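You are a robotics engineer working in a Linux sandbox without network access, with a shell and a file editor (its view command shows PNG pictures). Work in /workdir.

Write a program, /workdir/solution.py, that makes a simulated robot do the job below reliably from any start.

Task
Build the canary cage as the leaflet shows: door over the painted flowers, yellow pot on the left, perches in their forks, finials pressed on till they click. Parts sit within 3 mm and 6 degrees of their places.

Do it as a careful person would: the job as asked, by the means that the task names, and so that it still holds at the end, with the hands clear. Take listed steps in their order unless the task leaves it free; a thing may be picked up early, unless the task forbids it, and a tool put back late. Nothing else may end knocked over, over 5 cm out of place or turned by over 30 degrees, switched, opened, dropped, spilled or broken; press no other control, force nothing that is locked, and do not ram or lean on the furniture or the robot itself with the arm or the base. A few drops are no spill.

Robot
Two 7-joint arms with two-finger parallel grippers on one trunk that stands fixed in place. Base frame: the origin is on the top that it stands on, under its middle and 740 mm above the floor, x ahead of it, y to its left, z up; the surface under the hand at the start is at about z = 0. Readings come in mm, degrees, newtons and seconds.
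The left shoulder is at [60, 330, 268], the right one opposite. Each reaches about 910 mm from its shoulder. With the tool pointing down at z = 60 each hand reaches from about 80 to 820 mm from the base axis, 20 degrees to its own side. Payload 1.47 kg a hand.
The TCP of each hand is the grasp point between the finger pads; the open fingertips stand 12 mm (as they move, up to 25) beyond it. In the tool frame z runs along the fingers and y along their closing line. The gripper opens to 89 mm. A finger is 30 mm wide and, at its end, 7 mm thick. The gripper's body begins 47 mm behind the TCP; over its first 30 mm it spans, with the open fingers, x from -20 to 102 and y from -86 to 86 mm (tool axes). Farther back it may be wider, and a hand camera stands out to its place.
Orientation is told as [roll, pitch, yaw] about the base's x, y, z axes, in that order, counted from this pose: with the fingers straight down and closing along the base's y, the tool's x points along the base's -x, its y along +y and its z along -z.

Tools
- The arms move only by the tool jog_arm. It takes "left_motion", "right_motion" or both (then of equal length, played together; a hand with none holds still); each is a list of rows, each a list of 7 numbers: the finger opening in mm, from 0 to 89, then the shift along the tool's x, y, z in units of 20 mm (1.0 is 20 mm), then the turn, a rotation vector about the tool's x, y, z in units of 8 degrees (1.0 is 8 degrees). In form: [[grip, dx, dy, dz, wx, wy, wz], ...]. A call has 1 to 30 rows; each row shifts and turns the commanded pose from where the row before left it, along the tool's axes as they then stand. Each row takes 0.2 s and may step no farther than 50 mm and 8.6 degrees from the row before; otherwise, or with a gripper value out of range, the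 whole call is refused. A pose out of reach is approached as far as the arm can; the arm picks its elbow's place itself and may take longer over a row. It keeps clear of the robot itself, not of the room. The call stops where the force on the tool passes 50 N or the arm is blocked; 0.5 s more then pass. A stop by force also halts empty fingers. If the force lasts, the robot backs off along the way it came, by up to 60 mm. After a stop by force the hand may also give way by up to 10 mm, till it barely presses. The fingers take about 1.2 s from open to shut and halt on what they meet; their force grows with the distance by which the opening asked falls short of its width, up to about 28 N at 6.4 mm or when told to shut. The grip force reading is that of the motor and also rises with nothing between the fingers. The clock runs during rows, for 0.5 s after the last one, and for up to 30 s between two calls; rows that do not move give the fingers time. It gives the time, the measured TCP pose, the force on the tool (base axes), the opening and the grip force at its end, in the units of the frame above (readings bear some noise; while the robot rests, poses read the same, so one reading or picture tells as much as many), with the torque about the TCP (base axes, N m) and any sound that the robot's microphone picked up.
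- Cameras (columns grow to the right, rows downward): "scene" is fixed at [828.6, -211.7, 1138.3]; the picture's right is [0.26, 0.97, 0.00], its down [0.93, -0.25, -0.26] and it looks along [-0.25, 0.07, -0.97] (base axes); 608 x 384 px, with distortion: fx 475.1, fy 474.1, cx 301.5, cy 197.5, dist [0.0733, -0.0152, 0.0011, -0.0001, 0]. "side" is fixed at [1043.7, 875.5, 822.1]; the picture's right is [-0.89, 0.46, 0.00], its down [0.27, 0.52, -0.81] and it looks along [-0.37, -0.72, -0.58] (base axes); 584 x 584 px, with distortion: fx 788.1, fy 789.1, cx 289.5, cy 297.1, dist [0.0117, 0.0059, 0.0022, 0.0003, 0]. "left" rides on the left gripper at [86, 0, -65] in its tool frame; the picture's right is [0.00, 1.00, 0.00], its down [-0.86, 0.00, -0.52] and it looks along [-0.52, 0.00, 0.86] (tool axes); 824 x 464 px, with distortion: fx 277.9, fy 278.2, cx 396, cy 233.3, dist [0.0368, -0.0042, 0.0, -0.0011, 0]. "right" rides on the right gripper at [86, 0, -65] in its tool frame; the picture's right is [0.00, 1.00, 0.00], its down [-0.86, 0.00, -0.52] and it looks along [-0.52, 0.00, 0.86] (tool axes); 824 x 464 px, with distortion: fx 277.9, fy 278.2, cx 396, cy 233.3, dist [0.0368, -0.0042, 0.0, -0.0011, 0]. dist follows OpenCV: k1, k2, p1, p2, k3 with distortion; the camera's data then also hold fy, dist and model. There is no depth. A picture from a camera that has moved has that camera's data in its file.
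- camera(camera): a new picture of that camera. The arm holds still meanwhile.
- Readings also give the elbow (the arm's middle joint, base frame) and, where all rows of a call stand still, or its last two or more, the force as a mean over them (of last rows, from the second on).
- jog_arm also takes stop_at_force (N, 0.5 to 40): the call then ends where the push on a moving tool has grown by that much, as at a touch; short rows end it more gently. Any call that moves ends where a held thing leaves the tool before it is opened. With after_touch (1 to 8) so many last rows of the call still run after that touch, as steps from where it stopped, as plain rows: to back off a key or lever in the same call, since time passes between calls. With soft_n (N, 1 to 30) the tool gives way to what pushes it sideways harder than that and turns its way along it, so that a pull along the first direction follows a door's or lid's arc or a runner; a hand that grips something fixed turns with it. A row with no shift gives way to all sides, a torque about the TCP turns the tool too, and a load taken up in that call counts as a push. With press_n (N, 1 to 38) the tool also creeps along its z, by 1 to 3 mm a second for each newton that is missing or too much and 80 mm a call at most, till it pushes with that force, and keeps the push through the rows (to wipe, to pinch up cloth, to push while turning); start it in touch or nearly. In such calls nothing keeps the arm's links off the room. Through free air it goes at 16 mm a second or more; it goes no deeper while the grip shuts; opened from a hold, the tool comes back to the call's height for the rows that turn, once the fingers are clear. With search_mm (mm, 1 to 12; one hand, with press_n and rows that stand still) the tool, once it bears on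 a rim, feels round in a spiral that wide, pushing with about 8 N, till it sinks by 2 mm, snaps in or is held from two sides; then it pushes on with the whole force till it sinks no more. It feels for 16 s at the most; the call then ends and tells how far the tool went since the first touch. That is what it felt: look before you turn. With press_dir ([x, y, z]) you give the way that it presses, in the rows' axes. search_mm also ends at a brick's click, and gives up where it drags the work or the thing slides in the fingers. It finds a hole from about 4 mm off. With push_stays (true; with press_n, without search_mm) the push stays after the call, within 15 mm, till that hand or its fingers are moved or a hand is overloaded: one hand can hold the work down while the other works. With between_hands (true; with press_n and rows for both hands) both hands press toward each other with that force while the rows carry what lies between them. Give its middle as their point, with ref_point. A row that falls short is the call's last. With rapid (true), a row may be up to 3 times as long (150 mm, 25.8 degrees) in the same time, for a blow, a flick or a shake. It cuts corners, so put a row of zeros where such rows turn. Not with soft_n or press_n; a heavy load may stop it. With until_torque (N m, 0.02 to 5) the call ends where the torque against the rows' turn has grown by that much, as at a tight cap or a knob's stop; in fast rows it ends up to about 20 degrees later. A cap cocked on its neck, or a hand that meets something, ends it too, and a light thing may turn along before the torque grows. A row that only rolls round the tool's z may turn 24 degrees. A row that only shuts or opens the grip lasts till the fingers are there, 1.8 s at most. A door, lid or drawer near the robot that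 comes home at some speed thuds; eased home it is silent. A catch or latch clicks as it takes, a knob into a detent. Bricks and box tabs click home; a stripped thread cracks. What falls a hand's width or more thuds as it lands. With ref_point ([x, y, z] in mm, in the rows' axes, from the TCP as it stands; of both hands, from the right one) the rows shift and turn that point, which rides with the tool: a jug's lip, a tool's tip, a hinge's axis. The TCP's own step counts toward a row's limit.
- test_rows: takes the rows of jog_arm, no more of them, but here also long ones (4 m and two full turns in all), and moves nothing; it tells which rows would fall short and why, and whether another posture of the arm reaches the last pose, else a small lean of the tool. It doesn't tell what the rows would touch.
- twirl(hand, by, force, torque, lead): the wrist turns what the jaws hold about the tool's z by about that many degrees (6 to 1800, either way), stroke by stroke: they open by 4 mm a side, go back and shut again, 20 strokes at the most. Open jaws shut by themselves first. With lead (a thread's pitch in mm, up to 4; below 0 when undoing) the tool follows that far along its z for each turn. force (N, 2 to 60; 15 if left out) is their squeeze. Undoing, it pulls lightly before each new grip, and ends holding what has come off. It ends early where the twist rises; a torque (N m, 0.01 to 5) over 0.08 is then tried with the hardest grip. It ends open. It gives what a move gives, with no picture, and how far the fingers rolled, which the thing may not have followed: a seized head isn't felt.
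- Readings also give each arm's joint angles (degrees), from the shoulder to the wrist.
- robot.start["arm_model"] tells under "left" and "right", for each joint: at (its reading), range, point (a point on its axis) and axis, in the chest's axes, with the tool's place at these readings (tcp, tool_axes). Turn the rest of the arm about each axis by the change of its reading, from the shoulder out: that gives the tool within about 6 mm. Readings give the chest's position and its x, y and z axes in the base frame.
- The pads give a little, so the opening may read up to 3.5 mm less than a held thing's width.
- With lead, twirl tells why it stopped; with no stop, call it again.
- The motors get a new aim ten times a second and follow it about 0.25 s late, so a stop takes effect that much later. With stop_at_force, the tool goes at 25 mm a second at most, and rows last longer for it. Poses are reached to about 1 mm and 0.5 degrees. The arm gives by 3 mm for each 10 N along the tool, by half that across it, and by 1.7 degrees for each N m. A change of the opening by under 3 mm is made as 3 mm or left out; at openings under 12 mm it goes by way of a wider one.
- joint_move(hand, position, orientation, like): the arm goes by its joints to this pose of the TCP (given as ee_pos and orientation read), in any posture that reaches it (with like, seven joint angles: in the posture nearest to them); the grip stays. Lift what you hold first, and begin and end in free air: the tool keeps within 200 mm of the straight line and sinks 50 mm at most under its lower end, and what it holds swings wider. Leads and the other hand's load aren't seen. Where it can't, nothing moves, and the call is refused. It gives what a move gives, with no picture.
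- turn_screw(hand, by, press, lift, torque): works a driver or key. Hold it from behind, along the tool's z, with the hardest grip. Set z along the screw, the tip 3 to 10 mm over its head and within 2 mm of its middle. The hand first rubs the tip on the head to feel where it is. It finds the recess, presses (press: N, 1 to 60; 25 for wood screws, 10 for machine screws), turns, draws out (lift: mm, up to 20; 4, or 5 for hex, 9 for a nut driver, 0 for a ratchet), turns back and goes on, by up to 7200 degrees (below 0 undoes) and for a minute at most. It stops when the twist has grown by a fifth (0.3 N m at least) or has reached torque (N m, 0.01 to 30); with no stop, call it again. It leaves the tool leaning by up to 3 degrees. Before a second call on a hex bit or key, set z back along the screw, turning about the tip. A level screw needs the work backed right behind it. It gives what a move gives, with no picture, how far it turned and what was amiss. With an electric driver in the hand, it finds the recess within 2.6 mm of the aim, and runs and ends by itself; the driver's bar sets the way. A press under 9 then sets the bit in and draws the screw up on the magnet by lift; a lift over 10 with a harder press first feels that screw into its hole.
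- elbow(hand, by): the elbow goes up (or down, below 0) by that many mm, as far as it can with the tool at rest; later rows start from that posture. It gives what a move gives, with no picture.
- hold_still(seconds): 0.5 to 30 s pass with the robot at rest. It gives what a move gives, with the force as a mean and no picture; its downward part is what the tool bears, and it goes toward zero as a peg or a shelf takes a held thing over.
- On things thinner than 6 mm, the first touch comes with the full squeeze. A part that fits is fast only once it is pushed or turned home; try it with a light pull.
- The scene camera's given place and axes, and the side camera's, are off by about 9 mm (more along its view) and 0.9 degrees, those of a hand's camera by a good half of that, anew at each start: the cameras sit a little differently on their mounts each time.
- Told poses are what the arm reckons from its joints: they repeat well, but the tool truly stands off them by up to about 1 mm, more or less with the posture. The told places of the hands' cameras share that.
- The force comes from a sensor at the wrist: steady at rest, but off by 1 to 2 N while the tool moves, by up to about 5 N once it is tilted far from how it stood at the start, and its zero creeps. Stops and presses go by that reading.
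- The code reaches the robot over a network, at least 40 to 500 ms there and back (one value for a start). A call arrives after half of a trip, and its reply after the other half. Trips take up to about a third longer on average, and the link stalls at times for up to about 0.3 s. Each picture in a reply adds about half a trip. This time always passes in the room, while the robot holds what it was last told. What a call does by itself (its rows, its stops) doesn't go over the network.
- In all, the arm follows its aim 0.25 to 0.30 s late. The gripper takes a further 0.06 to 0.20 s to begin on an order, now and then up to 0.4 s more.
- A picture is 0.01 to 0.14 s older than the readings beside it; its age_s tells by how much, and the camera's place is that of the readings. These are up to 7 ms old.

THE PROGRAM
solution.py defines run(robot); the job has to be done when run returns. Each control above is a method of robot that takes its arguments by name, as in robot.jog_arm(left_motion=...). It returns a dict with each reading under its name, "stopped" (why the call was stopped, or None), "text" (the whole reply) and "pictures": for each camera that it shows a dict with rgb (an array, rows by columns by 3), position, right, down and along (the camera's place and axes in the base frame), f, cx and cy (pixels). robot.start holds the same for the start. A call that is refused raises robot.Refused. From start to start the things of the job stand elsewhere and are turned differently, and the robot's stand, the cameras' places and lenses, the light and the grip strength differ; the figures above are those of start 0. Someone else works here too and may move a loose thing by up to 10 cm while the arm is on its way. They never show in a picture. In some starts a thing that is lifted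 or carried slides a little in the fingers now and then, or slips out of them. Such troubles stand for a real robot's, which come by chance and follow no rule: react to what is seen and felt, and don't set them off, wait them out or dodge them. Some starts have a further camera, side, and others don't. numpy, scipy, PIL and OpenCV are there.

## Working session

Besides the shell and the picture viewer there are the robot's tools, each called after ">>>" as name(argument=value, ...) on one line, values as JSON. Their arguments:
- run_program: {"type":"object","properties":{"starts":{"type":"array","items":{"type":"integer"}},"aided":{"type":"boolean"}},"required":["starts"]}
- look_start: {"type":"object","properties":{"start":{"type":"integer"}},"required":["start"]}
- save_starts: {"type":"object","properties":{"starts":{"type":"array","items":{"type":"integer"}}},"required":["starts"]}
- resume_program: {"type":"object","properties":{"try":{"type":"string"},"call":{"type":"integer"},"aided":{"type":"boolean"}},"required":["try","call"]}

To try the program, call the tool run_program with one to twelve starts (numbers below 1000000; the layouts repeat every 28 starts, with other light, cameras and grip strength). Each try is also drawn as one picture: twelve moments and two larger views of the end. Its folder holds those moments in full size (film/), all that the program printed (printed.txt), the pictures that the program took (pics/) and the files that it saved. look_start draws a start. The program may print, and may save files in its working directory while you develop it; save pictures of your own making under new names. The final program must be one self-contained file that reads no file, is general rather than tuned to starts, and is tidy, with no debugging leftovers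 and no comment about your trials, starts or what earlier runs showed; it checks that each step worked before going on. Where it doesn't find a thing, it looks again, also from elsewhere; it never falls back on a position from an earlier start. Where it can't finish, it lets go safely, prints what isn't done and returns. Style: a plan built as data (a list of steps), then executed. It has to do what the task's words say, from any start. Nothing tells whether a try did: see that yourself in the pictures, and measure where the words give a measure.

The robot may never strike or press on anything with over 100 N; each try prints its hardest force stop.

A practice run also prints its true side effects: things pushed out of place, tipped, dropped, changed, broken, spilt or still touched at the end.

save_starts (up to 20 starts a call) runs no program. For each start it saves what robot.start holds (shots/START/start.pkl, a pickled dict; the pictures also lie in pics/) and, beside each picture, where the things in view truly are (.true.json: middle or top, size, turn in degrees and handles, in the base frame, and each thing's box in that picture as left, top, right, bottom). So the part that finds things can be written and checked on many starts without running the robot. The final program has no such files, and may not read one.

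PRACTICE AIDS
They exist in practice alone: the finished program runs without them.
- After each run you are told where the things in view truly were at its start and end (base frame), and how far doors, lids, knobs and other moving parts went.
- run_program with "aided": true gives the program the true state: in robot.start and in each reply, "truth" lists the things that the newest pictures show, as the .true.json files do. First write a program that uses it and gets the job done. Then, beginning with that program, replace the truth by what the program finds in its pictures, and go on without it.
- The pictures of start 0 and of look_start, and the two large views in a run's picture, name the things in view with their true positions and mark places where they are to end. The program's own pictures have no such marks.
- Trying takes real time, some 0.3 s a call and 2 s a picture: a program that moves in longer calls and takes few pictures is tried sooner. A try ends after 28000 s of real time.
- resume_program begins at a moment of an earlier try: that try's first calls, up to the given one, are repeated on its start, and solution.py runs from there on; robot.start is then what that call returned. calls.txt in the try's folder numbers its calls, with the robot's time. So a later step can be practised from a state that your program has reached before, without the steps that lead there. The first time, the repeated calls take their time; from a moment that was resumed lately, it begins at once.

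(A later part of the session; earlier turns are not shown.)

```bash
cd /workdir; cat src/c_arm.py src/d_plan.py
```

```text
# ---------------------------------------------------------------------------------------- arms

UPPER_ARM, FOREARM, HAND = (52.5, 0, 293), (-77.5, 0, 342.5), (-76, 0, 246.8)
JOINT_LOW = np.array([-150, -70, -1, 43, -150, 14, -166])
JOINT_HIGH = np.array([150, 100, 1, 162, 150, 150, 166])
HOP = np.array([40, 30, 30, 40, 60, 40, 100])      # longest step of each joint in one free move
# Spheres that cover the upper arm and the forearm, each in the frame of its link.
UPPER_SPHERES = np.array([(10, 0, 90, 68), (25, 0, 140, 70), (42, 0, 190, 62), (52, 0, 293, 72)])
FOREARM_SPHERES = np.array([(-40, 0, 70, 66), (-77, 0, 150, 55), (-77, 0, 250, 55), (-77, 0, 342, 68)])


class Kinematics:
    """One arm with its third joint at zero, which keeps the elbow up."""

    def __init__(self, shoulder):
        self.shoulder = np.array(shoulder, float)

    def links(self, q):
        """Poses of upper arm, forearm and tool."""
        upper = shift(*self.shoulder) @ turn(Z, q[..., 0]) @ turn(Y, q[..., 1]) @ turn(Z, q[..., 2])
        fore = upper @ shift(*UPPER_ARM) @ turn(Y, q[..., 3])
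        wrist = fore @ shift(*FOREARM) @ turn(Z, q[..., 4]) @ turn(Y, q[..., 5])
        return upper, fore, wrist @ shift(*HAND) @ turn(Z, q[..., 6] + 180)

    def tool(self, q):
        return self.links(q)[2]

    def joints(self, tools, slack=0.0):
        """Joint angles for tool poses, and whether each is well within reach."""
        one, two = norm(UPPER_ARM), norm(FOREARM)
        lean_one, lean_two = (np.arctan2(link[X], link[Z]) for link in (UPPER_ARM, FOREARM))
        axis = tools[..., :3, Z]
        flange = tools[..., :3, 3] - HAND[Z] * axis - self.shoulder
        forearm = unit(flange * (1, 1, 0))
        for _ in range(14):
            wrist = flange + HAND[X] * unit(forearm - axis * np.sum(forearm * axis, -1)[..., None])
            bend = np.arccos(np.clip((norm(wrist) ** 2 - one ** 2 - two ** 2) / (2 * one * two), -1, 1))
            swing = np.arctan2(wrist[..., Y], wrist[..., X])
            pitch = (np.arctan2(norm(wrist[..., :2]), wrist[..., Z]) - lean_one
                     - np.arctan2(two * np.sin(bend), one + two * np.cos(bend)))
            elbow = bend + lean_one - lean_two
            out = np.sin(pitch + elbow)
            forearm = 0.2 * forearm + 0.8 * np.stack(
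                [out * np.cos(swing), out * np.sin(swing), np.cos(pitch + elbow)], -1)
        fore = turn(Z, np.degrees(swing)) @ turn(Y, np.degrees(pitch + elbow))
        m = np.swapaxes(fore, -1, -2) @ tools @ turn(Z, 180)
        q = np.degrees(np.stack([
            swing, pitch, 0 * swing, elbow, np.arctan2(m[..., 1, 2], m[..., 0, 2]),
            np.arccos(np.clip(m[..., 2, 2], -1, 1)), np.arctan2(m[..., 2, 1], -m[..., 2, 0])], -1))
        reached = norm(self.tool(q)[..., :3, 3] - tools[..., :3, 3]) < 0.5
        return q, reached & np.all((q >= JOINT_LOW - slack) & (q <= JOINT_HIGH + slack), -1)

    def cover(self, q, hand_spheres):
        """Centres and radii of the spheres that cover the arm with its hand."""
        sets = UPPER_SPHERES, FOREARM_SPHERES, hand_spheres
        points = np.concatenate([apply(link, s[:, :3]) for link, s in zip(self.links(q), sets)], -2)
        return points, np.broadcast_to(np.concatenate([s[:, 3] for s in sets]), points.shape[:-1])

    def clearance(self, q, hand_spheres, solids):
        """Smallest gap between the solids and the arm with its hand, for each row of q."""
        points, radii = self.cover(q, hand_spheres)
        gaps = points[..., Z] - radii
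        for solid in solids:
            reach = np.abs(solid.pose[:3, :3]) @ solid.half + 30
            near = np.all(np.abs(points - solid.pose[:3, 3]) < reach + radii[..., None], -1)
            gaps[near] = np.minimum(gaps[near], distance_to([solid], points[near]) - radii[near])
        return gaps.min(-1)

    @staticmethod
    def strain(q):
        """A cost for postures that are stretched, twisted or near a singular wrist."""
        return ((np.maximum(66 - q[..., 3], 0) / 18) ** 2 + (np.maximum(35 - q[..., 5], 0) / 15) ** 2
                + (np.maximum(np.abs(q[..., 6]) - 130, 0) / 45) ** 2 + (q[..., 6] / 400) ** 2)

    def strain_at(self, tools):
        """The strain at each of some tool poses; it is infinite out of reach."""
        q, reached = self.joints(tools, slack=3)
        return np.where(reached, self.strain(q), np.inf)

    def climb(self, q, height):
        """Joint angles that lift the tool to a height, drawing it in where reach runs out."""
        tool, path = self.tool(q), [q]
        inward = unit((self.shoulder - tool[:3, 3]) * (1, 1, 0))
        while tool[Z, 3] < height - 1:
            draws = np.arange(0, 80, 6.0)[:, None] * inward + (0, 0, min(30, height - tool[Z, 3]))
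            options = shift(*draws.T) @ tool
            angles, reached = self.joints(options)
            reached &= np.abs(angles - path[-1]).max(1) < 45
            if not reached.any():
                break
            tool = options[reached.argmax()]
            path.append(angles[reached.argmax()])
        return path

    def fill(self, waypoints):
        """The way through some joint angles, in steps that fit into one row of motion."""
        path = [waypoints[0]]
        for a, b in zip(waypoints, waypoints[1:]):
            tools = self.tool(np.linspace(a, b, 13))
            travel = norm(np.diff(tools[:, :3, 3], axis=0)).max() * 12
            spin = max(norm(as_six(step)[3:]) for step in inv(tools[:-1]) @ tools[1:]) * 12
            count = int(np.ceil(max(travel / 32, spin / 7, np.abs(b - a).max() / 10)))
            path += list(np.linspace(a, b, count + 1)[1:])

    def route(self, start, goal, spheres, solids, margin=14.0):
        """A clear way between two postures, as postures going up, across and down; or None."""
        def clear(waypoints, gap):
            path = self.fill(waypoints)
            dense = np.vstack([path, (path[1:] + path[:-1]) / 2])
            return self.clearance(dense, spheres, solids).min() >= gap

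        tight = np.minimum(self.clearance(np.array([start, goal]), spheres, solids) - 2, margin)
        lowest = min(self.tool(start)[Z, 3], self.tool(goal)[Z, 3])
        for height in np.arange(lowest, 520, 40):
            up, down = self.climb(start, height), self.climb(goal, height)[::-1]
            if not (clear(up, min(tight[0], 4)) and clear(down, min(tight[1], 4))):
                continue
            drawn_in = (up[-1] + down[0]) / 2
            drawn_in[[1, 3, 4, 5]] = -10, 85, 0, 105
            for across in ([up[-1], down[0]], [up[-1], drawn_in, down[0]]):
                if clear(across, margin):
                    return up, across, down
        return None


def between(start, goal, step, spin):
    """Poses along the straight way from start to goal, both included."""
    change = as_six(inv(start) @ goal)
    count = max(1, int(np.ceil(max(norm(change[:3]) / step, norm(change[3:]) / spin))))
    return np.array([start @ nudge(change * i / count) for i in range(count + 1)])


class Link:
    """Makes the calls to the robot and keeps its newest readings."""

    def __init__(self, robot):
        self.robot, self.reading = robot, robot.start
        self.clicked = False        # whether something was heard to click home

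    def call(self, control, **arguments):
        try:
            self.reading = getattr(self.robot, control)(**arguments)
        except self.robot.Refused as refusal:
            raise Trouble(f'the robot refused {control}: {refusal}') from None
        self.clicked |= bool(re.search('heard:.*(snap|click)', self.reading['text']))
        return self.reading

    def picture(self, camera):
        return self.robot.camera(camera=camera)['pictures'][camera]


class Arm(Kinematics):
    """One arm of the robot, with its gripper and its camera."""

    def __init__(self, link, side):
        start = link.robot.start
        super().__init__(np.add(start['arm_model'][side]['point'][0], start['chest position']))
        self.link, self.side = link, side
        self.aim, self.opening = self.pose, 89.0        # as last asked for
        self.correction = np.zeros(CAST.stop)       # of its camera
        self.load, self.held = None, 0.0    # the part in its fingers, and their opening on it
        self.gripped = None                 # the pose in which the fingers took it
        sign = np.sign(self.shoulder[Y])
        self.mirror = np.array([-sign, 1, -sign, 1, -sign, 1, -sign])
        self.parking = from_above(320, 460 * sign, 430, 30 * sign)

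    def read(self, name):
        return np.array(self.link.reading[f'{self.side}_{name}'], float)

    @property
    def pose(self):
        pose = shift(*self.read('ee_pos'))
        pose[:3, :3] = Rotation.from_euler('xyz', self.read('orientation'), degrees=True).as_matrix()
        return pose @ DOWN

    @property
    def posture(self):
        return self.joints(self.pose)[0]

    @property
    def width(self):
        return float(self.read('grip_width'))

    @property
    def holding(self):
        return self.width > (2 * self.opening + self.held) / 3

    @property
    def spheres(self):
        if self.load is None:
            return gripper_spheres(self.width)
        return loaded_spheres(self.load.model, self.load.local, self.width)

    def solids(self):
        """The arm as an obstacle for the other one."""
        return [Solid(shift(*centre), np.full(3, 0.9 * radius), True)
                for centre, radius in zip(*self.cover(self.posture, gripper_spheres(self.width)))]

    def look(self):
        self.link.call('hold_still', seconds=0.5)
        return View(self.link.picture(self.side), self.correction, self.pose, self.width)

    def move(self, control, aim, **arguments):
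        """Makes a call that moves the arm to a pose; tells whether it was stopped on the way."""
        stopped = self.link.call(control, **arguments)['stopped']
        astray = norm((self.pose - aim)[:3, 3]) > 6
        self.aim = self.pose if stopped or astray or 'press_n' in arguments else aim
        if self.load is not None and not self.holding:
            raise Slipped(f'it slipped out of the {self.side} hand')
        if stopped and not {'stop_at_force', 'press_n'} & set(arguments):
            raise Trouble(f'the {self.side} arm was stopped: {stopped}')
        return bool(stopped)

    def follow(self, poses, **options):
        """Moves through poses, one row of motion for each; tells whether a touch ended that."""
        for first in range(0, len(poses), 30):
            way = np.array([self.aim, *poses[first:first + 30]])
            rows = [[self.opening, *(as_six(step) / (20, 20, 20, 8, 8, 8)).tolist()]
                    for step in inv(way[:-1]) @ way[1:]]
            if self.move('jog_arm', way[-1], **{f'{self.side}_motion': rows}, **options):
                return True
        return False

    def glide(self, goal, step=25.0, guard=None):
        """Goes straight to a pose.  With a guard (N), a touch ends the move and True is returned."""
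        poses = between(self.aim, goal, step, 5.0)[1:]
        if not self.joints(poses, slack=7)[1].all():
            raise NoWay(f'the {self.side} arm does not reach that far')
        return self.follow(poses, **({'stop_at_force': guard} if guard else {}))

    def carry(self, pose, step=25.0, guard=None):
        """Like glide, but to a pose of the part in the fingers."""
        return self.glide(pose @ inv(self.load.local), step, guard)

    def rise(self, height):
        self.follow(self.tool(self.fill(self.climb(self.posture, height))[1:]))

    def grip(self, opening):
        opening = float(np.clip(opening, 0, 89))
        if opening != self.opening:
            self.opening = opening
            self.follow([self.aim] * 3)

    def swing(self, posture):
        """Goes to a posture by the joints, through free air."""
        pose = self.tool(posture)
        angles = Rotation.from_matrix((pose @ DOWN)[:3, :3]).as_euler('xyz', degrees=True)
        self.move('joint_move', pose, hand=self.side, position=pose[:3, 3].tolist(),
                  orientation=angles.tolist(), like=(posture * self.mirror).tolist())

    def travel(self, goal, solids):
        """Goes to a pose by a clear way."""
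        posture, reached = self.joints(goal, slack=3)
        way = self.route(self.posture, posture, self.spheres, solids) if reached else None
        if way is None:
            raise NoWay(f'the {self.side} arm has no clear way')
        up, across, down = way
        self.follow(self.tool(self.fill(up)[1:]))
        for a, b in zip(across, across[1:]):
            hops = int(np.ceil(np.max(np.abs(b - a) / HOP)))
            for hop in np.linspace(a, b, hops + 1)[1:]:
                self.swing(hop)
        self.follow(self.tool(self.fill(down)[1:]))


# ------------------------------------------------------------------------------------ planning

BACK_OFF = 55.0         # how far the open hand stands off a grasp before and after it
LEG_COST = 3.0
MEETING_PLACE = 420, 0, 400     # where one hand passes a part to the other
REST_SPOTS = ((-132, -118), (135, 20), (135, -110), (130, 110))     # bare places of the kit board


@dataclass
class Seat:
    """A place for a part, and how the part goes in: straight down."""
    holder: Part
    local: np.ndarray
    depth: float                # it is home when it has sunk this far below the rim
    hover: float                # where it is measured, above home
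    short: float = 0.0          # the fingers may have to let go this far above home
    asides: tuple = ((0, 0),)   # the hand stands off by one of these, in its x and y, to see it
    grooved: bool = False
    final: bool = True

    @property
    def pose(self):
        return self.holder.pose @ self.local

    @property
    def entered(self):
        """The height above home under which the part has surely passed the rim."""
        return self.depth - min(5, (self.depth - self.short) / 2)


@dataclass
class Leg:
    """One carry: an arm takes the part, seen as lying at `source`, and puts it on a seat."""
    arm: object
    grasp: Grasp
    source: np.ndarray
    seat: Seat
    goal: np.ndarray
    cost: float     # of this carry and of those that have to follow it
    relay: object = None    # the leg of the other arm, if that takes the part over at `goal`


def stances(arm, model, pose, grasps, rise, solids):
    """How well an arm can hold a part at a pose, having come or going up by `rise`.

    Gives a cost for each grasp and each of the part's symmetries; it is infinite where the
    arm does not reach or the hand does not fit.
    """
    tools = pose @ model.symmetry @ np.array([g.tool for g in grasps])[:, None]
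    cost = (angle_between(tools[..., :3, Z], np.array([0, 0, -1.0])) / 40) ** 2
    cost[cost > 2.4] = np.inf
    postures = []
    for poses in (shift(z=rise) @ tools, tools, tools @ shift(z=-BACK_OFF)):
        alive = np.isfinite(cost)
        q = np.zeros(cost.shape + (7,))
        q[alive], reached = arm.joints(poses[alive])
        cost[alive] += np.where(reached, arm.strain(q[alive]) / 2, np.inf)
        postures.append(q)
    lifted, at, backed = postures
    cost[np.maximum(np.abs(lifted - at), np.abs(backed - at)).max(-1) > 60] = np.inf
    openings = np.array([g.opening for g in grasps])[:, None]
    for opening in np.unique(openings):
        for q, tightness in ((at, 1.0), ((at + backed) / 2, 0.3), (backed, 0), (lifted, 0)):
            alive = np.isfinite(cost) & (openings == opening)
            gap = arm.clearance(q[alive], gripper_spheres(opening), solids)
            cost[alive] += np.where(gap > 0, tightness * np.exp(-np.maximum(gap, 0) / 2), np.inf)
    return cost


def loaded_spheres(model, in_hand, width):
    """The spheres of a hand that holds a part."""
    load = np.c_[apply(in_hand, model.spheres[:, :3]), model.spheres[:, 3]]
    return np.vstack([gripper_spheres(width), load])


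def rest_seats(model, board, spot):
    """Ways to set a part down on the way, so that it can be taken anew."""
    yaws = range(0, 360, 45)
    if model is POST:
        rests = [turn(Z, yaw) for yaw in yaws]
    elif model.round:
        lying = [rest for rest in model.rests if rest[Z, Z] < 0.5 and rest[Z, Z] > -0.5]
        rests = [rest for rest in model.rests if rest[Z, Z] > 0.5]
        rests += [turn(Z, yaw) @ rest for rest in lying for yaw in yaws]
    else:
        rests = []
    return [Seat(board, shift(*spot, MAT_TOP) @ rest, 0, 30, 3.5 * (model is FINIAL), final=False)
            for rest in rests]


def plan_leg(arms, part, seat, board, solids):
    """The first carry of the cheapest chain of up to three that brings a part to its seat, or None."""
    model, grasps = part.model, part.model.grasps
    own = np.array([g.cost for g in grasps])

    def table(pose, rise):
        return np.array([stances(arm, model, pose, grasps, rise, solids) for arm in arms])

    def putting(stop):
        costs = table(shift(z=stop.short) @ stop.pose, stop.hover - stop.short)
        if stop.final:
            costs[:, [not g.steady for g in grasps]] = np.inf
        return costs

    def carry(take, put):
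        return take.min(2) + put.min(2) + own + LEG_COST

    def feasible(choices):
        """The cheapest of (cost of the rest, seat, table) that has a clear way through the air."""
        totals = np.array([carry(here, put) + rest for rest, _, put in choices])
        for index in np.argsort(totals, axis=None)[:12]:
            c, a, g = np.unravel_index(index, totals.shape)
            if np.isfinite(totals[c, a, g]):
                _, stop, put = choices[c]
                leg = Leg(arms[a], grasps[g], part.pose @ model.symmetry[here[a, g].argmin()],
                          stop, stop.pose @ model.symmetry[put[a, g].argmin()], totals[c, a, g])
                ends = np.array([shift(z=model.lift) @ leg.source, shift(z=stop.hover) @ leg.goal])
                start, end = leg.arm.joints(ends @ leg.grasp.tool)[0]
                spheres = loaded_spheres(model, inv(leg.grasp.tool), leg.grasp.width)
                if leg.arm.route(start, end, spheres, solids) is not None:
                    return leg
        return None

    here, home = table(part.pose, model.lift), putting(seat)
    direct = feasible([(0.0, seat, home)])
    if (direct and direct.cost < 2 * LEG_COST + 2) or np.isinf(here).all() or np.isinf(home).all():
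        return direct
    for spot in REST_SPOTS:
        stops = [stop for stop in rest_seats(model, board, spot) if is_free(model, stop.pose, solids)]
        puts = [putting(stop) for stop in stops]
        takes = [table(stop.pose, model.lift) for stop in stops]
        last = [carry(take, home).min() for take in takes]
        rest = [min(least, min(carry(take, put).min() + more for put, more in zip(puts, last)))
                for take, least in zip(takes, last)]
        leg = stops and feasible(list(zip(rest, stops, puts)))
        if leg:
            return direct if direct and direct.cost < leg.cost else leg
    return direct or (None if model.round else plan_relay(arms, part, seat, here[..., 0] + own, home, solids))


def meeting(arms, model, grasps, solids):
    """The best pose in mid air in which two arms can both hold a part, with its cost."""
    tools = np.array([grasp.tool for grasp in grasps])
    one, two = tools[:, :3, Z]
    frame = shift(*tools[:, :3, 3].mean(0))
    frame[:3, Y], frame[:3, Z] = unit(two - one) * np.sign(arms[0].shoulder[Y]), -unit(one + two)
    frame[:3, X] = np.cross(frame[:3, Y], frame[:3, Z])
    yaw, pitch, roll = grid((-30, 0, 30), (-30, 0), (-20, 0, 20)).T
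    poses = shift(*MEETING_PLACE) @ turn(Z, yaw) @ turn(Y, pitch) @ turn(X, roll) @ inv(frame)
    costs = sum(arm.strain_at(poses @ tool @ shift(z=back))
                for arm, tool in zip(arms, tools) for back in (0, -BACK_OFF)) / 2
    costs[[distance_to(solids, apply(pose, model.spheres[:, :3])).min() < 30 for pose in poses]] = np.inf
    return poses[costs.argmin()], costs.min()


def plan_relay(arms, part, seat, taking, home, solids):
    """Legs that pass a fallen part from hand to hand, once or twice, till it is held rightly; or None."""
    model, grasps = part.model, part.model.grasps
    own, tools = np.array([g.cost for g in grasps]), np.array([g.tool for g in grasps])
    hands = [gripper_spheres(g.opening) for g in grasps]
    hands = [(apply(tool, hand[:, :3]), hand[:, 3]) for tool, hand in zip(tools, hands)]

    @cache
    def passing(a, g, h):
        """The pose and the cost at which arm a with grasp g hands the part to grasp h."""
        (these, radii), (those, others) = hands[g], hands[h]
        gap = (norm(these[:, None] - those) - radii[:, None] - others).min()
        if gap < 12 or grasps[h].opening < grasps[h].width + 7 or not 40 < angle_between(*tools[[g, h], :3, Z]) < 140:
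            return None, np.inf
        pose, cost = meeting((arms[a], arms[1 - a]), model, (grasps[g], grasps[h]), solids)
        return pose, cost + 20 / gap + own[h] + LEG_COST

    def cheapest(costs, count):
        return [g for g in np.argsort(costs)[:count] if np.isfinite(costs[g])]

    chains = [(taking[a, g] + LEG_COST, a, [g], [part.pose]) for a in (0, 1) for g in cheapest(taking[a], 10)]
    for _ in range(2):
        longer = []
        for cost, a, held, poses in chains:
            for h in cheapest(own + np.minimum(home[1 - a].min(1), 3), 60):
                pose, more = passing(a, held[-1], h)
                if np.isfinite(more):
                    longer.append((cost + more, 1 - a, held + [h], poses + [pose]))
        chains = sorted(longer, key=lambda chain: chain[0])[:12]
        cost, a, held, poses = min(longer, key=lambda chain: chain[0] + home[chain[1], chain[2][-1]].min(),
                                   default=(np.inf, 0, [0], []))
        if np.isfinite(cost + home[a, held[-1]].min()):
            leg, goal = None, seat.pose @ model.symmetry[home[a, held[-1]].argmin()]
            for g, source in zip(held[::-1], poses[::-1]):
                leg, goal, a = Leg(arms[a], grasps[g], source, seat, goal, cost, leg), source, 1 - a
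            return leg
    return None


def plan_pushes(arms, pose, solids):
    """Arms and tool poses that put the shut fingertips on top of a finial; the best come first."""
    pushes = [pinch(from_above(0, 0, 29, 0, tilt), 0, 0, (tilt / 15) ** 2) for tilt in range(-30, 31, 10)]
    options = []
    for arm in arms:
        tools = pose @ FINIAL.symmetry @ np.array([push.tool for push in pushes])[:, None]
        costs = stances(arm, FINIAL, pose, pushes, 30, solids) + [[push.cost] for push in pushes]
        costs += norm(arm.joints(tools)[0] - arm.posture) / 100
        options += [(cost, arm, tool) for cost, tool in zip(costs.ravel(), tools.reshape(-1, 4, 4))
                    if np.isfinite(cost)]
    return [option[1:] for option in sorted(options, key=lambda option: option[0])]


def is_free(model, pose, solids):
    """Whether a part could stand at a pose with room round it."""
    points = apply(pose, model.spheres[:, :3])
    points[:, Z] = np.maximum(points[:, Z], MAT_TOP + 9)
    beside = [s for s in solids if s.pose[Z, 3] + s.half[Z] > MAT_TOP + 2]
    return np.all(distance_to(beside, points) > model.spheres[:, 3] + 6)


def viewpoints(arm, points, distances, solids, screens, gap):
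    """Tool poses from which the hand's camera looks at the points, with its rays and their costs."""
    sight = np.array([-np.sin(np.radians(22)), 0, np.cos(np.radians(22))])
    rows = grid(range(0, 360, 20), (-15, 0, 20, 35), (-20, 0, 20), distances)
    yaw, pitch, roll, distance = rows.T
    back = -EYE[:3, 3] - distance[:, None] * sight
    tools = from_above(*points.mean(0), yaw, pitch) @ turn(X, roll) @ shift(*back.T)
    q, reached = arm.joints(tools)
    reached[reached] = arm.clearance(q[reached], arm.spheres, solids) > gap
    tools, q, rows = tools[reached], q[reached], rows[reached]
    rays = tools[:, :3, :3] @ sight
    hidden = [hidden_by(screens, points, (tool @ EYE)[:3, 3]).mean() for tool in tools]
    cost = (arm.strain(q) + 8 * np.array(hidden) + 3 * (rows[:, 3] / distances[0] - 1)
            + (rows[:, 2] / 30) ** 2 + (rows[:, 1] / 45) ** 2 + norm(q - arm.posture) / 200
            + (angle_between(rays, np.array([0, 0, -1.0])) / 35) ** 2)
    return tools, rays, cost
```

```bash
cd /workdir; cat src/e_look.py
```

```text
# ------------------------------------------------------------------------------- finding things

SEEN = 0.42             # least support for a fit of something whose place is about known
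SURE = 0.8              # score from which a loose thing counts as recognised
ON_TABLE = (4, 4, 0.5, 0.2, 0.2, 2)     # how far the pose of a big, flat thing may be off
FINIALS = [f'finial {i + 1}' for i in range(4)]


class Room:
    """What the robot knows of the things round it, and its ways of finding them."""

    def __init__(self, robot):
        self.link = Link(robot)
        self.arms = [Arm(self.link, side) for side in ('left', 'right')]
        models = {'leaflet': leaflet_model(), 'base': base_model(), 'board': board_model(),
                  'mat': mat_model(), 'roof': roof_model(), 'tray': tray_model(),
                  'yellow pot': pot_model('yellow'), 'blue pot': pot_model('blue'),
                  **{name: model for name, model, _ in RACKED}, **dict.fromkeys(FINIALS, FINIAL)}
        self.parts = {name: Part(name, model) for name, model in models.items()}
        self.base, self.board, self.mat = (self.parts[name] for name in ('base', 'board', 'mat'))
        self.scene_correction = np.zeros(CAST.stop)
        self.waiting = None     # an arm that holds a part out while the other one moves

    @property
    def fence(self):
        """The wall, which stands beyond the mat as seen from the kit board."""
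        outward = self.mat.middle - self.board.middle
        edge = flat(*self.mat.middle[:2], 0, np.degrees(np.arctan2(outward[Y], outward[X])))
        return [box(200, 2000, 0, 1000, x=390).moved(edge)]

    def screens(self, *but):
        """The solids that hide things, without those of some parts."""
        solids = [solid for part in self.parts.values() if part.known and part not in but
                  for solid in part.solids(opaque=True)]
        return solids + self.waiting.solids() if self.waiting else solids

    def obstacles(self, *but):
        """The solids that the arms must keep clear of."""
        loads = [arm.load for arm in self.arms if arm is not self.waiting]
        solids = [solid for part in self.parts.values()
                  if part.known and part not in (*but, *loads) for solid in part.solids()]
        solids += self.waiting.solids() if self.waiting else []
        return solids + self.fence if self.mat.known else solids

    def nearest_arm(self, point):
        return min(self.arms, key=lambda arm: norm(point - arm.shoulder))

    def park(self, *arms):
        for arm in arms:
            if arm is not self.waiting and norm(as_six(inv(arm.parking) @ arm.pose)) > 10:
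                arm.travel(arm.parking, self.obstacles())

    def move(self, arm, tool):
        """Brings one hand to a pose, with the other out of the way."""
        self.park(*[other for other in self.arms if other is not arm])
        arm.travel(tool, self.obstacles())

    def tour(self, arm, points, distances, count, but=(), apart=35.0, gap=25.0):
        """Looks at some points from several sides; yields each view while the hand is there."""
        tools, rays, cost = viewpoints(arm, points, distances, self.obstacles(), self.screens(*but), gap)
        novelty = np.full(len(tools), apart)
        for _ in range(count + 4):
            if count == 0 or not np.isfinite(cost).any():
                return
            best = np.argmin(cost - novelty / 7)
            try:
                self.move(arm, tools[best])
            except NoWay:
                cost[norm(tools[:, :3, 3] - tools[best, :3, 3]) < 50] = np.inf
                continue
            spin = angle_between(tools[:, :3, X], tools[best, :3, X]) * (apart > 45)
            novelty = np.minimum(novelty, angle_between(rays, rays[best]) + spin / 2)
            count -= 1
            yield arm.look()

    def scene(self):
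        self.park(*self.arms)
        return View(self.link.picture('scene'), self.scene_correction)

    def raise_arms(self):
        """Takes the hands straight up and aside, so that the scene camera sees the table."""
        for arm in self.arms:
            pose = arm.pose
            pose[Z, 3] = max(pose[Z, 3], arm.parking[Z, 3])
            arm.follow(between(arm.aim, pose, 30, 5)[1:])
            arm.swing(arm.joints(arm.parking)[0])

    def spot(self, part, views):
        """The pose at which a big thing is best seen from afar."""
        found = detect(views, part.model, [], count=4)
        if not found or found[0][0] < 0.3:
            raise Trouble(f'the {part.name} is not to be seen')
        return found[0][1]

    def find_big_things(self):
        """Finds the roof, the base, the kit board, the mat and the leaflet from afar."""
        views = [self.scene()]
        for part in (self.parts['roof'], self.base, self.board):
            part.pose = fit(views, part.model, self.spot(part, views), self.screens(part), ON_TABLE).pose
        for name, _, local in RACKED:
            self.parts[name].put(self.board.pose @ local, self.board)
        self.scene_correction[CAST] += colour_cast(views, self.base.middle, self.screens())
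        views = [self.scene()]
        self.parts['leaflet'].pose = self.spot(self.parts['leaflet'], views)
        self.find_mat(views)

    def find_mat(self, views):
        """Finds the mat, most of which may be covered: by the roof at one end, or anyhow."""
        mat, roof = self.mat, self.parts['roof']
        poses = [roof.pose @ flat(0, y, 0, 90) for y in (-75, 75) if roof.holder is None]
        poses += [pose for _, pose in detect(views, mat.model, [], (mat if mat.known else roof).middle, 200)]
        mat.pose = self.measure(mat, views, (6, 6, 0.5, 0.2, 0.2, 3), poses + [mat.local] * mat.known).pose

    def calibrate_cameras(self):
        """Calibrates each hand's camera on the base, and shifts the scene camera to agree."""
        from_afar = self.base.pose
        for arm in self.arms:
            for _ in range(3):
                sockets = apply(self.base.pose, corners(210, 140, BASE_TOP + 1))
                views = list(self.tour(arm, sockets, (260, 320, 380), 5, [self.base], 90.0, 40.0))
                if len(views) < 3:
                    raise Trouble(f'the {arm.side} hand gets no view of the base')
                correction, pose, misfit = calibrate(views, self.base)
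                if misfit < 0.3:
                    break
                self.find_big_things()
            else:
                raise Trouble(f'the {arm.side} camera could not be calibrated')
            arm.correction[GEOMETRY], self.base.pose = correction, pose
            arm.correction[CAST] += colour_cast(views, self.base.middle, self.screens())
        error = (self.base.pose - from_afar)[:3, 3]
        for name in ('leaflet', 'roof', 'board', 'mat'):
            self.parts[name].pose = shift(*error) @ self.parts[name].pose
        self.scene_correction[:3] += self.scene().told[:3, :3].T @ error

    def find_front(self):
        """Turns the base's frame so that the painted flowers are on its -y side."""
        options = []
        for arm, twin in itertools.product(self.arms, self.base.pose @ HALF_TURN):
            points = apply(twin, grid((-75, -28, 0, 28, 75), [-91], (13, 23)))
            tools, rays, cost = viewpoints(arm, points, (220, 280, 340), self.obstacles(), self.screens(), 25)
            cost = cost + 40 * np.maximum(0.45 - rays @ twin[:3, Y], 0)
            options += [(cost[i], arm, tools[i], twin) for i in np.argsort(cost)[:4]]
        for _, arm, tool, twin in sorted(options, key=lambda option: option[0]):
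            try:
                self.move(arm, tool)
            except NoWay:
                continue
            view = arm.look()
            twin = fit([view], self.base.model, twin, self.screens(self.base), ON_TABLE).pose
            contrast = flower_contrast(view, twin, self.screens(self.base))
            if contrast is not None and not 0.3 < contrast < 0.7:
                self.base.pose = twin if contrast > 0.5 else twin @ turn(Z, 180)
                return
        raise Trouble('the painted flowers are not to be seen')

    def measure(self, top, views, spread, poses):
        """The best fit of a thing together with the tall ones that ride on it, from some poses."""
        riders = [part for part in self.parts.values() if part.holder is top
                  and (top is not self.base or part.model is POST or part.name == 'roof')]
        fits = [fit(views, top.model, levelled(pose), self.screens(top, *riders), spread,
                    riders=[(part.model, part.local) for part in riders]) for pose in poses]
        return max(fits, key=lambda found: found.support + likeness(views, top.model, found.pose) / 2)

    def find_again(self, top):
        """Finds the base or the kit board, which may have been shifted with all that is on it."""
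        view, roof, poses = self.scene(), self.parts['roof'], [top.pose]
        sign, grounds = (roof, (POST_TOP,)) if roof.holder is top else (top, ())
        for _, pose in detect([view], sign.model, [], top.middle, 150, 2, grounds)[:3]:
            poses.append(nearest_twin(top.model, pose, top.pose))
        top.pose = self.measure(top, [view], ON_TABLE, poses).pose
        arm = min(self.arms, key=lambda arm: (arm.load is not None, norm(top.middle - arm.shoulder)))
        views = list(self.tour(arm, top.middle + grid((-60, 60), (-60, 60), [0]), (330, 400), 2, [top]))
        found = self.measure(top, views, ON_TABLE, [top.pose])
        if found.support < SEEN:
            raise Lost(f'the {top.name} is not to be found')
        top.pose = found.pose

    def survey(self, top, names):
        """Measures the kit board or the mat from close by, and finds what lies loose on it."""
        arm, views = self.nearest_arm(top.middle), []
        for _ in range(2):
            middle = top.middle
            outward = unit((middle - arm.shoulder) * (1, 1, 0))
            points = middle + 100 * outward + grid((-60, 60), (-60, 60), [10])
            views = list(self.tour(arm, points, (300, 360), 2))
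            if top is self.mat:
                self.find_mat(views)
            top.pose = self.measure(top, views, ON_TABLE, [top.pose]).pose
            if norm(top.middle - middle) < 40:
                break
        parts = [self.parts[name] for name in names]
        for part in parts:
            if not (part.known and self.recognise(part, views, part.middle, 40, [part.pose])):
                part.lose()
                self.recognise(part, views, top.middle, 260)
        for part in parts:
            if not part.known:
                self.locate(part)

    def alike(self, part):
        """The other known things that have a part's colour."""
        return [other for other in self.parts.values()
                if other.known and other is not part and part.model.colours[0] in other.model.colours]

    def masked(self, part, views):
        """Views in which a part stands out from the known things of its colour."""
        solids = [solid for other in self.alike(part) for solid in other.solids()[other.model.plinth:]]
        return [view.without(solids) for view in views]

    def recognise(self, part, views, near, radius, guesses=()):
        """Looks for a part in some pictures, and notes its pose if it is there."""
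        model = part.model
        by_cage = distance_to(self.base.solids(), near * (1, 1, 0)) < radius
        grounds = (TRAY_FLOOR, BASE_TOP) if by_cage else ()
        for score, found in views and recognise(self.masked(part, views), model, self.screens(part),
                                                near, radius, grounds, guesses):
            middle = apply(found.pose, model.middle[None])[0]
            if score > SURE - 1.5 * model.faint and all(norm(middle - other.middle) > 14 for other in self.alike(part)):
                part.put(found.pose)
                return True
        return False

    def inspect(self, part, near, radius, guesses=()):
        """Looks for a part near a place, from several sides."""
        reach = max(1.1 * part.model.size, np.clip(2.2 * radius, 170, 330)) * np.array([1, 1.3, 1.6])
        count = 2 if radius < 100 else 3
        points = near + grid((-8, 8), (-8, 8), [5])
        views = list(self.tour(self.nearest_arm(near), points, reach, count, [part]))
        if part.model is FINIAL:
            found = self.measure(self.mat, views, (1.5, 1.5, 0.3, 0.1, 0.1, 0.4), [self.mat.pose])
            self.mat.pose = found.pose if found.support > SEEN else self.mat.pose
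        return self.recognise(part, views, near, radius, guesses)

    def haunts(self, part):
        """Places at which to look for a lost part, each with a radius; the likeliest come first."""
        if part.trace is not None:
            yield part.trace, 140
        tried = []
        for score, pose in detect(self.masked(part, [self.scene()]), part.model, self.screens(), count=3):
            place = apply(pose, part.model.middle[None])[0]
            if score > 0.25 and len(tried) < 3 and all(norm(place - other) > 30 for other in tried):
                tried.append(place)
                yield place, 45
        along = self.mat.middle - self.board.middle
        for share, out in grid((0, 1, 0.5, -0.2, 1.2), (110, -60, -230)):
            yield self.board.middle + share * along + out * unit(np.cross((0, 0, 1), along)), 200

    def locate(self, part, guesses=()):
        """Finds a part: where it last was, then round there, then anywhere on the table."""
        if part.known and self.inspect(part, part.middle, 15, [part.pose, *guesses]):
            return
        part.lose()
        for place, radius in self.haunts(part):
            if self.inspect(part, place, radius, guesses) and self.inspect(part, part.middle, 15, [part.pose]):
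                return
            part.lose()
        raise Lost(f'the {part.name} is not to be found')
```

```bash
cd /workdir; cat src/f_work.py
```

```text
# ------------------------------------------------------------------------------------ building

GRAZE = 3.0             # N, at which a part is taken to have met a rim
TOUCH = 6.0             # N, at which other guarded moves end
PRESSES = 24.0, 38.0, 38.0, 38.0        # N, tried in turn on a finial
IN_RACK = (1.5, 1.5, 0.5, 1, 0.5, 1)
# Places at which an opening is felt for, round the one at which it was seen.
FEELERS = 1.4 * np.array([(0, 0), (0, 1), (0, -1), (1, 0), (-1, 0), (1, 1), (1, -1), (-1, 1),
                          (-1, -1), (0, 2), (0, -2), (2, 0), (-2, 0)])


class Builder(Room):
    """Takes the parts and fits them into the cage."""

    def measure_cage(self, views):
        """Measures the base again; tells whether it may still be where it was."""
        found = self.measure(self.base, views, (3, 3, 0.7, 0.2, 0.2, 1), [self.base.pose])
        if found.count > 40 and found.support > SEEN:
            self.base.pose = found.pose
        return found.count <= 40 or found.support > SEEN

    def measure_load(self, arm, view):
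        """Measures how the part sits in the fingers: as they took it, unless it has clearly slid."""
        part, before, pads = arm.load, arm.pose @ arm.gripped, arm.pose @ shift(z=16)
        pads = pads @ turn(Y, np.degrees(np.arctan2(-pads[Z, X], -pads[Z, Z])))
        best, seen = None, SEEN - part.model.faint
        for slide in ((1, 1, 1, 1, 1, 1), (2, 1, 6, 1, 5, 1), (8, 1, 10, 2, 25, 2)):
            if best is None or slide[X] == 2 or best.support < seen:
                found = fit([view], part.model, before, self.screens(part),
                            np.multiply(part.model.play, slide), pads)
                needed = best and max(best.support + 0.05 + 3 / (best.count + 1), SEEN + 0.03)
                if best is None or (found.support > needed and found.count > 0.8 * best.count):
                    best, slid = found, best is not None
        if best.support > seen - 0.08 and best.count > 20:
            part.pose = nearest_twin(part.model, best.pose, before)
            arm.gripped = part.local if slid else arm.gripped

    def look_again(self, arm, part, hold):
        """Measures a part that the open hand is near; gives the tool's pose for gripping it."""
        sway = 200 / part.model.size
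        if part.holder is self.board:
            spread, frame = IN_RACK, part.pose
        else:
            spread, frame = (3, 3, 3, sway, sway, sway) if self.waiting else (3, 3, 0.7, 0.5, 0.5, sway), None
        found = fit([arm.look()], part.model, part.pose, self.screens(part), spread, frame)
        if found.support < SEEN - part.model.faint:
            raise Trouble(f'the {part.name} is not where it was')
        part.pose = nearest_twin(part.model, found.pose, part.pose)
        return part.pose @ hold

    def seize(self, part, leg):
        """Grips a part, looking at it again from close by and with the fingers round it."""
        arm, grasp = leg.arm, leg.grasp
        hold = inv(part.pose) @ leg.source @ grasp.tool
        arm.grip(min(grasp.opening, arm.opening))
        self.move(arm, part.pose @ hold @ shift(z=-BACK_OFF))
        arm.grip(grasp.opening)
        tool = self.look_again(arm, part, hold)
        arm.glide(tool @ shift(z=-BACK_OFF))
        try:
            if not grasp.steady:
                arm.glide(tool @ shift(z=-22), 5, TOUCH)
                tool = self.look_again(arm, part, hold)
                arm.glide(tool @ shift(z=-22))
            if arm.glide(tool @ shift(z=-9), 5, TOUCH) or arm.glide(tool, 2, TOUCH):
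                if norm((tool - arm.pose)[:3, 3]) > 3:
                    raise Trouble(f'the fingers met something on the way to the {part.name}')
                arm.glide(arm.pose @ shift(z=-2))
            off = inv(arm.pose) @ self.look_again(arm, part, hold)
            if norm(off[:3, 3]) > 5:
                raise Trouble(f'the {part.name} has moved')
            arm.grip(grasp.width - 8)
            if abs(arm.width - grasp.width) > min(3, grasp.width / 2):
                raise Trouble(f'the fingers did not get hold of the {part.name}')
        except Trouble:
            arm.grip(grasp.opening)
            arm.glide(tool @ shift(z=-BACK_OFF))
            raise
        leg.source = arm.pose @ shift(off[X, 3], 0, off[Z, 3]) @ inv(grasp.tool)
        part.put(leg.source, arm)
        arm.load, arm.held, arm.gripped = part, arm.width, part.local

    def take(self, part, leg):
        self.seize(part, leg)
        leg.arm.glide(shift(z=part.model.lift) @ leg.arm.aim, 8)

    def hand_over(self, part, leg):
        """Holds a part out in mid air, where the other hand takes it with a better grasp."""
        giver, taker = leg.arm, leg.relay.arm
        self.move(giver, leg.goal @ inv(part.local))
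        self.waiting = giver
        try:
            for _ in range(3):
                self.measure_load(giver, giver.look())
                leg.relay.source = part.pose
                with suppress(Trouble):
                    self.seize(part, leg.relay)
                if taker.load is part or not giver.holding:
                    break
            if taker.load is not part:
                raise Trouble(f'the {taker.side} hand could not take the {part.name} over')
            self.waiting, giver.load, leg.relay.source = taker, None, None
            giver.grip(leg.grasp.opening)
            giver.glide(giver.aim @ shift(z=-BACK_OFF), 8)
        finally:
            self.park(*self.arms)
            self.waiting = None

    def let_go(self, arm, opening):
        """Opens the fingers and draws them back."""
        arm.load.put(arm.load.pose)
        arm.load = None
        arm.grip(opening)
        with suppress(NoWay):
            arm.glide(arm.aim @ shift(z=-BACK_OFF), 12)

    def aim(self, arm, seat):
        """Brings the part over its seat, by pictures that show both; False if the seat has gone."""
        part = arm.load

        def over():
            return shift(z=seat.hover) @ nearest_twin(part.model, seat.pose, part.pose)

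        asides = shift(*np.dot(seat.asides, unit(arm.pose[:3, :2].T * (1, 1, 0))).T)
        strains = arm.strain_at(asides @ over() @ inv(part.local)) + np.arange(len(asides)) / 2
        aside = asides[strains.argmin()]
        for _ in range(3):
            if displacement(part.model, aside @ over(), part.pose) > 1:
                arm.carry(aside @ over())
            view = arm.look()
            self.measure_load(arm, view)
            if seat.final and not self.measure_cage([view]):
                return False
            if displacement(part.model, aside @ over(), part.pose) < 4:
                break
        arm.carry(over())
        return True

    def enter(self, arm, seat, goal):
        """Feels for the opening of a seat; gives the goal that the part went toward, or None."""
        for offset in FEELERS @ levelled(goal)[:3, :2].T:
            home = shift(*offset) @ goal
            arm.carry(shift(z=seat.depth + 4) @ home)
            arm.carry(shift(z=max(seat.depth - 10, seat.short - 2)) @ home, 1.2, GRAZE)
            if height_over(arm.load, goal) < seat.entered:
                return home
        return None

    def thread(self, arm, seat, goal):
        """Starts a panel in its grooves; gives the goal that it then goes toward, or None.

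        It goes in aslant, one corner after the other.  Each corner keeps well clear of the bottom
        of its groove; the post that already holds the first one has play enough for that.
        """
        length = 2 * arm.load.model.solids[0].half[X]

        def held(frame, along, first, second):
            """The panel's pose for an offset along it and the y and z of its corners."""
            (y, z), (yaw, pitch) = np.add(first, second) / 2, np.degrees(np.subtract(first, second) / length)
            slant = shift(along, y, seat.depth + z) @ turn(Z, yaw) @ turn(Y, -pitch)
            return frame @ slant @ inv(frame) @ goal

        def goes_in(above, below):
            arm.carry(above, 8)
            free = arm.read('contact_force')[Z]
            return not arm.carry(below, 1.0, GRAZE) and arm.read('contact_force')[Z] < free + GRAZE / 2

        frame = min(goal @ HALF_TURN, key=lambda frame: arm.strain_at(
            held(frame, 0, (0, 4), (0, 16)) @ inv(arm.load.local)))
        feelers = FEELERS[FEELERS[:, X] >= 0]
        for back, y in feelers:
            start = -1.7 - back
            if goes_in(held(frame, start, (y, 4), (y, 16)), held(frame, start, (y, -6), (y, 6))):
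                break
        else:
            return None
        for ahead, side in feelers + (start + 3.4, y):
            if goes_in(held(frame, ahead, (y, -6), (side, 4)), held(frame, ahead, (y, -6), (side, -6))):
                home = held(frame, (start + ahead) / 2, (y, -seat.depth), (side, -seat.depth))
                arm.carry(shift(z=seat.depth - 8) @ home)
                return home
        return None

    def lower(self, arm, seat):
        """Lowers the part onto its seat; tells whether it went in."""
        part = arm.load
        home = goal = nearest_twin(part.model, seat.pose, part.pose)
        self.link.clicked = False
        if seat.depth:
            home = (self.thread if seat.grooved else self.enter)(arm, seat, goal)
            if home is None:
                return False
        if height_over(part, goal) > seat.short + 9:
            arm.carry(shift(z=seat.short + 6) @ home, 4, 2 * TOUCH)
        if height_over(part, goal) > seat.short + 1:
            arm.carry(shift(z=seat.short - 2) @ home, 1.5, TOUCH)
        if seat.depth and not seat.grooved:
            self.measure_load(arm, arm.look())
        return not seat.depth or height_over(part, goal) < min(seat.short + 5, seat.entered)

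    def press(self, seat):
        """Presses a finial home with the shut fingertips, till it clicks."""
        finial = min(self.fitted('finial'), key=lambda part: norm((part.pose - seat.pose)[:3, 3]))
        forces = list(PRESSES)
        for arm, tool in plan_pushes(self.arms, seat.pose, self.obstacles(finial))[:8]:
            arm.grip(0)
            try:
                self.move(arm, shift(z=20) @ tool)
            except NoWay:
                continue
            arm.glide(shift(z=-5) @ tool, 2, TOUCH)
            # Under load the arm gives outward as well as upward, so it has to push a little inward.
            way = unit(0.3 * unit((arm.shoulder - tool[:3, 3]) * (1, 1, 0)) - (0, 0, 1))
            arm.follow([arm.aim] * 12, press_n=forces.pop(0), press_dir=(way @ tool[:3, :3]).tolist())
            arm.glide(shift(*-45 * way) @ arm.aim, 8)
            if self.link.clicked:
                return
            if not forces:
                break
        raise Trouble('a finial does not click')

    def put(self, part, leg):
        """Carries the part to its seat, fits it there and lets go."""
        arm, seat = leg.arm, leg.seat
        for _ in range(3):
            goal = nearest_twin(part.model, seat.pose, leg.goal)
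            self.move(arm, shift(z=seat.hover) @ goal @ inv(part.local))
            if not self.aim(arm, seat):
                self.find_again(self.base)
                continue
            above = arm.aim
            if self.lower(arm, seat):
                part.pose = nearest_twin(part.model, seat.pose, part.pose)
                return self.let_go(arm, leg.grasp.opening)
            arm.glide(above, 8)
        raise Trouble(f'the {part.name} does not go in')

    def sits_right(self, part, seat, views):
        """Whether the pictures show a part at its place in the cage; if so, it rides on the base."""
        self.measure_cage(views)
        goal = nearest_twin(part.model, seat.pose, part.pose)
        found = fit(views, part.model, goal, self.screens(part), (2, 2, 1.5, 2, 2, 2))
        middles = apply(np.array([goal, found.pose]), part.model.middle[None])[:, 0]
        right = (found.support > SEEN - part.model.faint and norm(middles[0] - middles[1]) < 2.5
                 and norm(as_six(inv(goal) @ nearest_twin(part.model, found.pose, goal))[3:]) < 4)
        part.put(goal if right else part.pose, self.base if right else None)
        return right

    def verify(self, part, seat):
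        """Looks at a part's place from two sides."""
        middle = apply(seat.pose, part.model.middle[None])
        reach = max(170, 1.1 * part.model.size) * np.array([1, 1.3, 1.6])
        views = list(self.tour(self.nearest_arm(middle[0]), middle, reach, 2, [part]))
        return bool(views) and self.sits_right(part, seat, views)

    def set_down(self, arm):
        """Lowers what a hand holds onto a bare place, and lets go."""
        part = arm.load
        with suppress(Slipped):
            for spot in apply(self.board.pose, np.c_[REST_SPOTS, np.zeros(len(REST_SPOTS))]):
                with suppress(NoWay):
                    self.move(arm, shift(*(spot - part.middle)[:2], 2 * BASE_TOP - part.bottom) @ arm.pose)
                    break
            arm.glide(shift(z=-part.bottom) @ arm.aim, 4, GRAZE)
        self.let_go(arm, arm.held + 14)

    def recover(self, part, leg):
        """Gets the hand free after a mishap: a part that it still holds goes back where it was."""
        arm = leg.arm
        if arm.load is not None and arm.holding and leg.source is not None:
            back = Seat(self.board, inv(self.board.pose) @ leg.source,
                        part.model.lift - 16, part.model.lift + 5, final=False)
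            with suppress(Trouble):
                self.put(part, Leg(arm, leg.grasp, part.pose, back, leg.source, 0.0))
        if arm.load is not None:
            if arm.holding:
                self.set_down(arm)
            else:
                self.let_go(arm, leg.grasp.opening)
            part.lose()
            arm.rise(300)

    def stand_down(self):
        """Sets down whatever a hand holds, and takes the hands away."""
        for arm in self.arms:
            with suppress(Trouble):
                if arm.load is not None:
                    self.set_down(arm)
            with suppress(Trouble):
                self.park(arm)

    def fitted(self, kind):
        return [part for name, part in self.parts.items()
                if name.startswith(kind) and part.holder is self.base]

    def spare(self, kind):
        return [part for name, part in self.parts.items()
                if name.startswith(kind) and part.holder is not self.base]

    def effort(self, part, seat, solids=None):
        solids = self.obstacles(part) if solids is None else solids
        leg = part.known and plan_leg(self.arms, part, seat, self.board, solids)
        return leg.cost if leg else np.inf

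    def choose(self, kind, seat):
        """Of the parts of a kind that are still to be fitted, the one that is easiest to bring."""
        spare = self.spare(kind)
        if len(spare) == 1:
            return spare[0]
        return min(spare, key=lambda part: (self.effort(part, seat), part.known))

    def way_for_base(self, panels):
        """The short slide of the base, if any, after which the panels are easiest to fit."""
        base, start = self.base, self.base.pose
        tall = self.fence + self.parts['leaflet'].solids()

        def effort(way):
            base.pose = shift(*way) @ start
            efforts = [min(self.effort(part, seat, tall) for part in self.spare(kind)) for kind, seat in panels]
            base.pose = start
            return max(efforts) + norm(way) / 50

        if effort(np.zeros(3)) < 2 * LEG_COST:
            return np.zeros(3)
        inward = unit((self.nearest_arm(base.middle).shoulder - base.middle) * (1, 1, 0))
        ways = [length * turn(Z, angle)[:3, :3] @ inward for length, angle in grid((25, 42), (0, -30, 30))]
        others, skin = self.obstacles(base), apply(start, base.model.skin)
        return min([np.zeros(3)] + [way for way in ways if distance_to(others, skin + way).min() > 8], key=effort)

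    def draw_base_near(self, panels):
        """Slides the base a little toward the robot if the hands can't reach over its far side."""
        base, arm, way = self.base, self.nearest_arm(self.base.middle), self.way_for_base(panels)
        goal, grasps = shift(*way) @ base.pose, base.model.grasps
        for _ in range(3):
            way = (goal - base.pose)[:3, 3] * (1, 1, 0)
            if norm(way) < 8:
                return
            costs = stances(arm, base.model, base.pose, grasps, 0, self.obstacles(base))[:, 0]
            costs -= [3 * unit(way) @ unit(base.pose[:3, :3] @ grasp.tool[:3, 3]) for grasp in grasps]
            grasp = grasps[costs.argmin()]
            with suppress(Trouble):
                self.take(base, Leg(arm, grasp, base.pose, None, goal, 0.0))
                arm.glide(shift(*way) @ arm.aim, 3, 4 * TOUCH)
            if arm.load is base:
                self.let_go(arm, grasp.opening)
            self.find_again(base)

    def fit_part(self, kind, seat):
        """Brings one part to its seat, setting it down on the way where it needs another grasp."""
        part, guesses, trouble = self.choose(kind, seat), [], None
        for _ in range(10):
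            leg = None
            try:
                if part.holder is not self.board or guesses:
                    self.locate(part, guesses)
                    if displacement(part.model, seat.pose, part.pose) < 6 and self.verify(part, seat):
                        return
                guesses = [part.pose, seat.pose]
                leg = plan_leg(self.arms, part, seat, self.board, self.obstacles(part))
                if leg is None:
                    part, guesses = self.choose(kind, seat), []
                    raise Trouble(f'no grasp brings the {kind} to its place')
                self.take(part, leg)
                while leg.relay:
                    self.hand_over(part, leg)
                    leg = leg.relay
                self.put(part, leg)
                if leg.seat.final and (self.sits_right(part, seat, [leg.arm.look()])
                                       or self.verify(part, seat)):
                    return
            except Lost:
                raise
            except Trouble as error:
                trouble = error
                if leg is not None:
                    self.recover(part, leg)
                if leg is not None and part.holder is self.board:
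                    self.find_again(self.board)
        raise trouble or Trouble(f'the {kind} does not sit right')


def height_over(part, goal):
    """How far the part is above its goal, where that is most."""
    points = part.model.spheres[:, :3]
    return (apply(nearest_twin(part.model, part.pose, goal), points) - apply(goal, points))[:, Z].max()


def displacement(model, pose, other):
    """How far the farthest point of a part is moved from one pose to the other."""
    points = model.spheres[:, :3]
    return norm(apply(pose, points) - apply(nearest_twin(model, other, pose), points)).max()


# ------------------------------------------------------------------------------------- the job

def make_plan(builder):
    """The job as a list of steps: what each brings about, its action and the action's arguments."""
    def seat(*details):
        return Seat(builder.base, *details)

    def fit_step(kind, place):
        return f'{kind} fitted', builder.fit_part, (kind, place)

    def finial_steps(socket):
        place = seat(shift(*socket, ROOF_TOP + 1.5), 10.5, 25, 5)
        return [('finial put on', builder.fit_part, ('finial', place)),
                ('finial pressed home', builder.press, (place,))]

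    panels = [(kind, seat(flat(x, y, BASE_TOP, yaw), 141, 168, 0, ((-30, 0), (0, 25), (0, -25)), True))
              for kind, x, y, yaw in (('back panel', 0, 70, 180), ('end panel', -105, 0, 90),
                                      ('end panel', 105, 0, 90), ('door panel', 0, -70, 0))]
    return [
        ('arms out of the view', builder.raise_arms, ()),
        ('base and kit found', builder.find_big_things, ()),
        ('cameras calibrated', builder.calibrate_cameras, ()),
        ('front of the base found', builder.find_front, ()),
        ('kit board surveyed', builder.survey, (builder.board, ['yellow pot', 'blue pot'])),
        ('mat surveyed', builder.survey, (builder.mat, ['roof', 'tray', *FINIALS])),
        ('base within reach', builder.draw_base_near, (panels,)),
        fit_step('tray', seat(shift(z=24), 10, 25, 6.5)),
        fit_step('yellow pot', seat(shift(-55, 0, TRAY_FLOOR), 9, 24)),
        fit_step('blue pot', seat(shift(55, 0, TRAY_FLOOR), 9, 24)),
        *[fit_step('post', seat(flat(*SOCKETS[i], 10, 90 * i), 24, 38)) for i in range(4)],
        *[fit_step(*panel) for panel in panels],
        *[fit_step('perch', seat(flat(x, 0, 109, 90) @ turn(Y, -90), 8, 88)) for x in (-44, 44)],
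        fit_step('roof', seat(shift(z=POST_TOP), 19, 34, 0, ((0, 70), (0, -70)))),
        ('finials found', builder.survey, (builder.mat, FINIALS)),
        *[step for socket in SOCKETS for step in finial_steps(socket)],
        ('hands clear', builder.park, builder.arms),
    ]


def run(robot):
    builder = Builder(robot)
    plan = make_plan(builder)
    for index, (_, action, arguments) in enumerate(plan):
        try:
            action(*arguments)
        except Trouble as trouble:
            builder.stand_down()
            print(f'Stopped: {trouble}.  Not done:', ', '.join(step[0] for step in plan[index:]))
            return
    print('The cage is built.')
```

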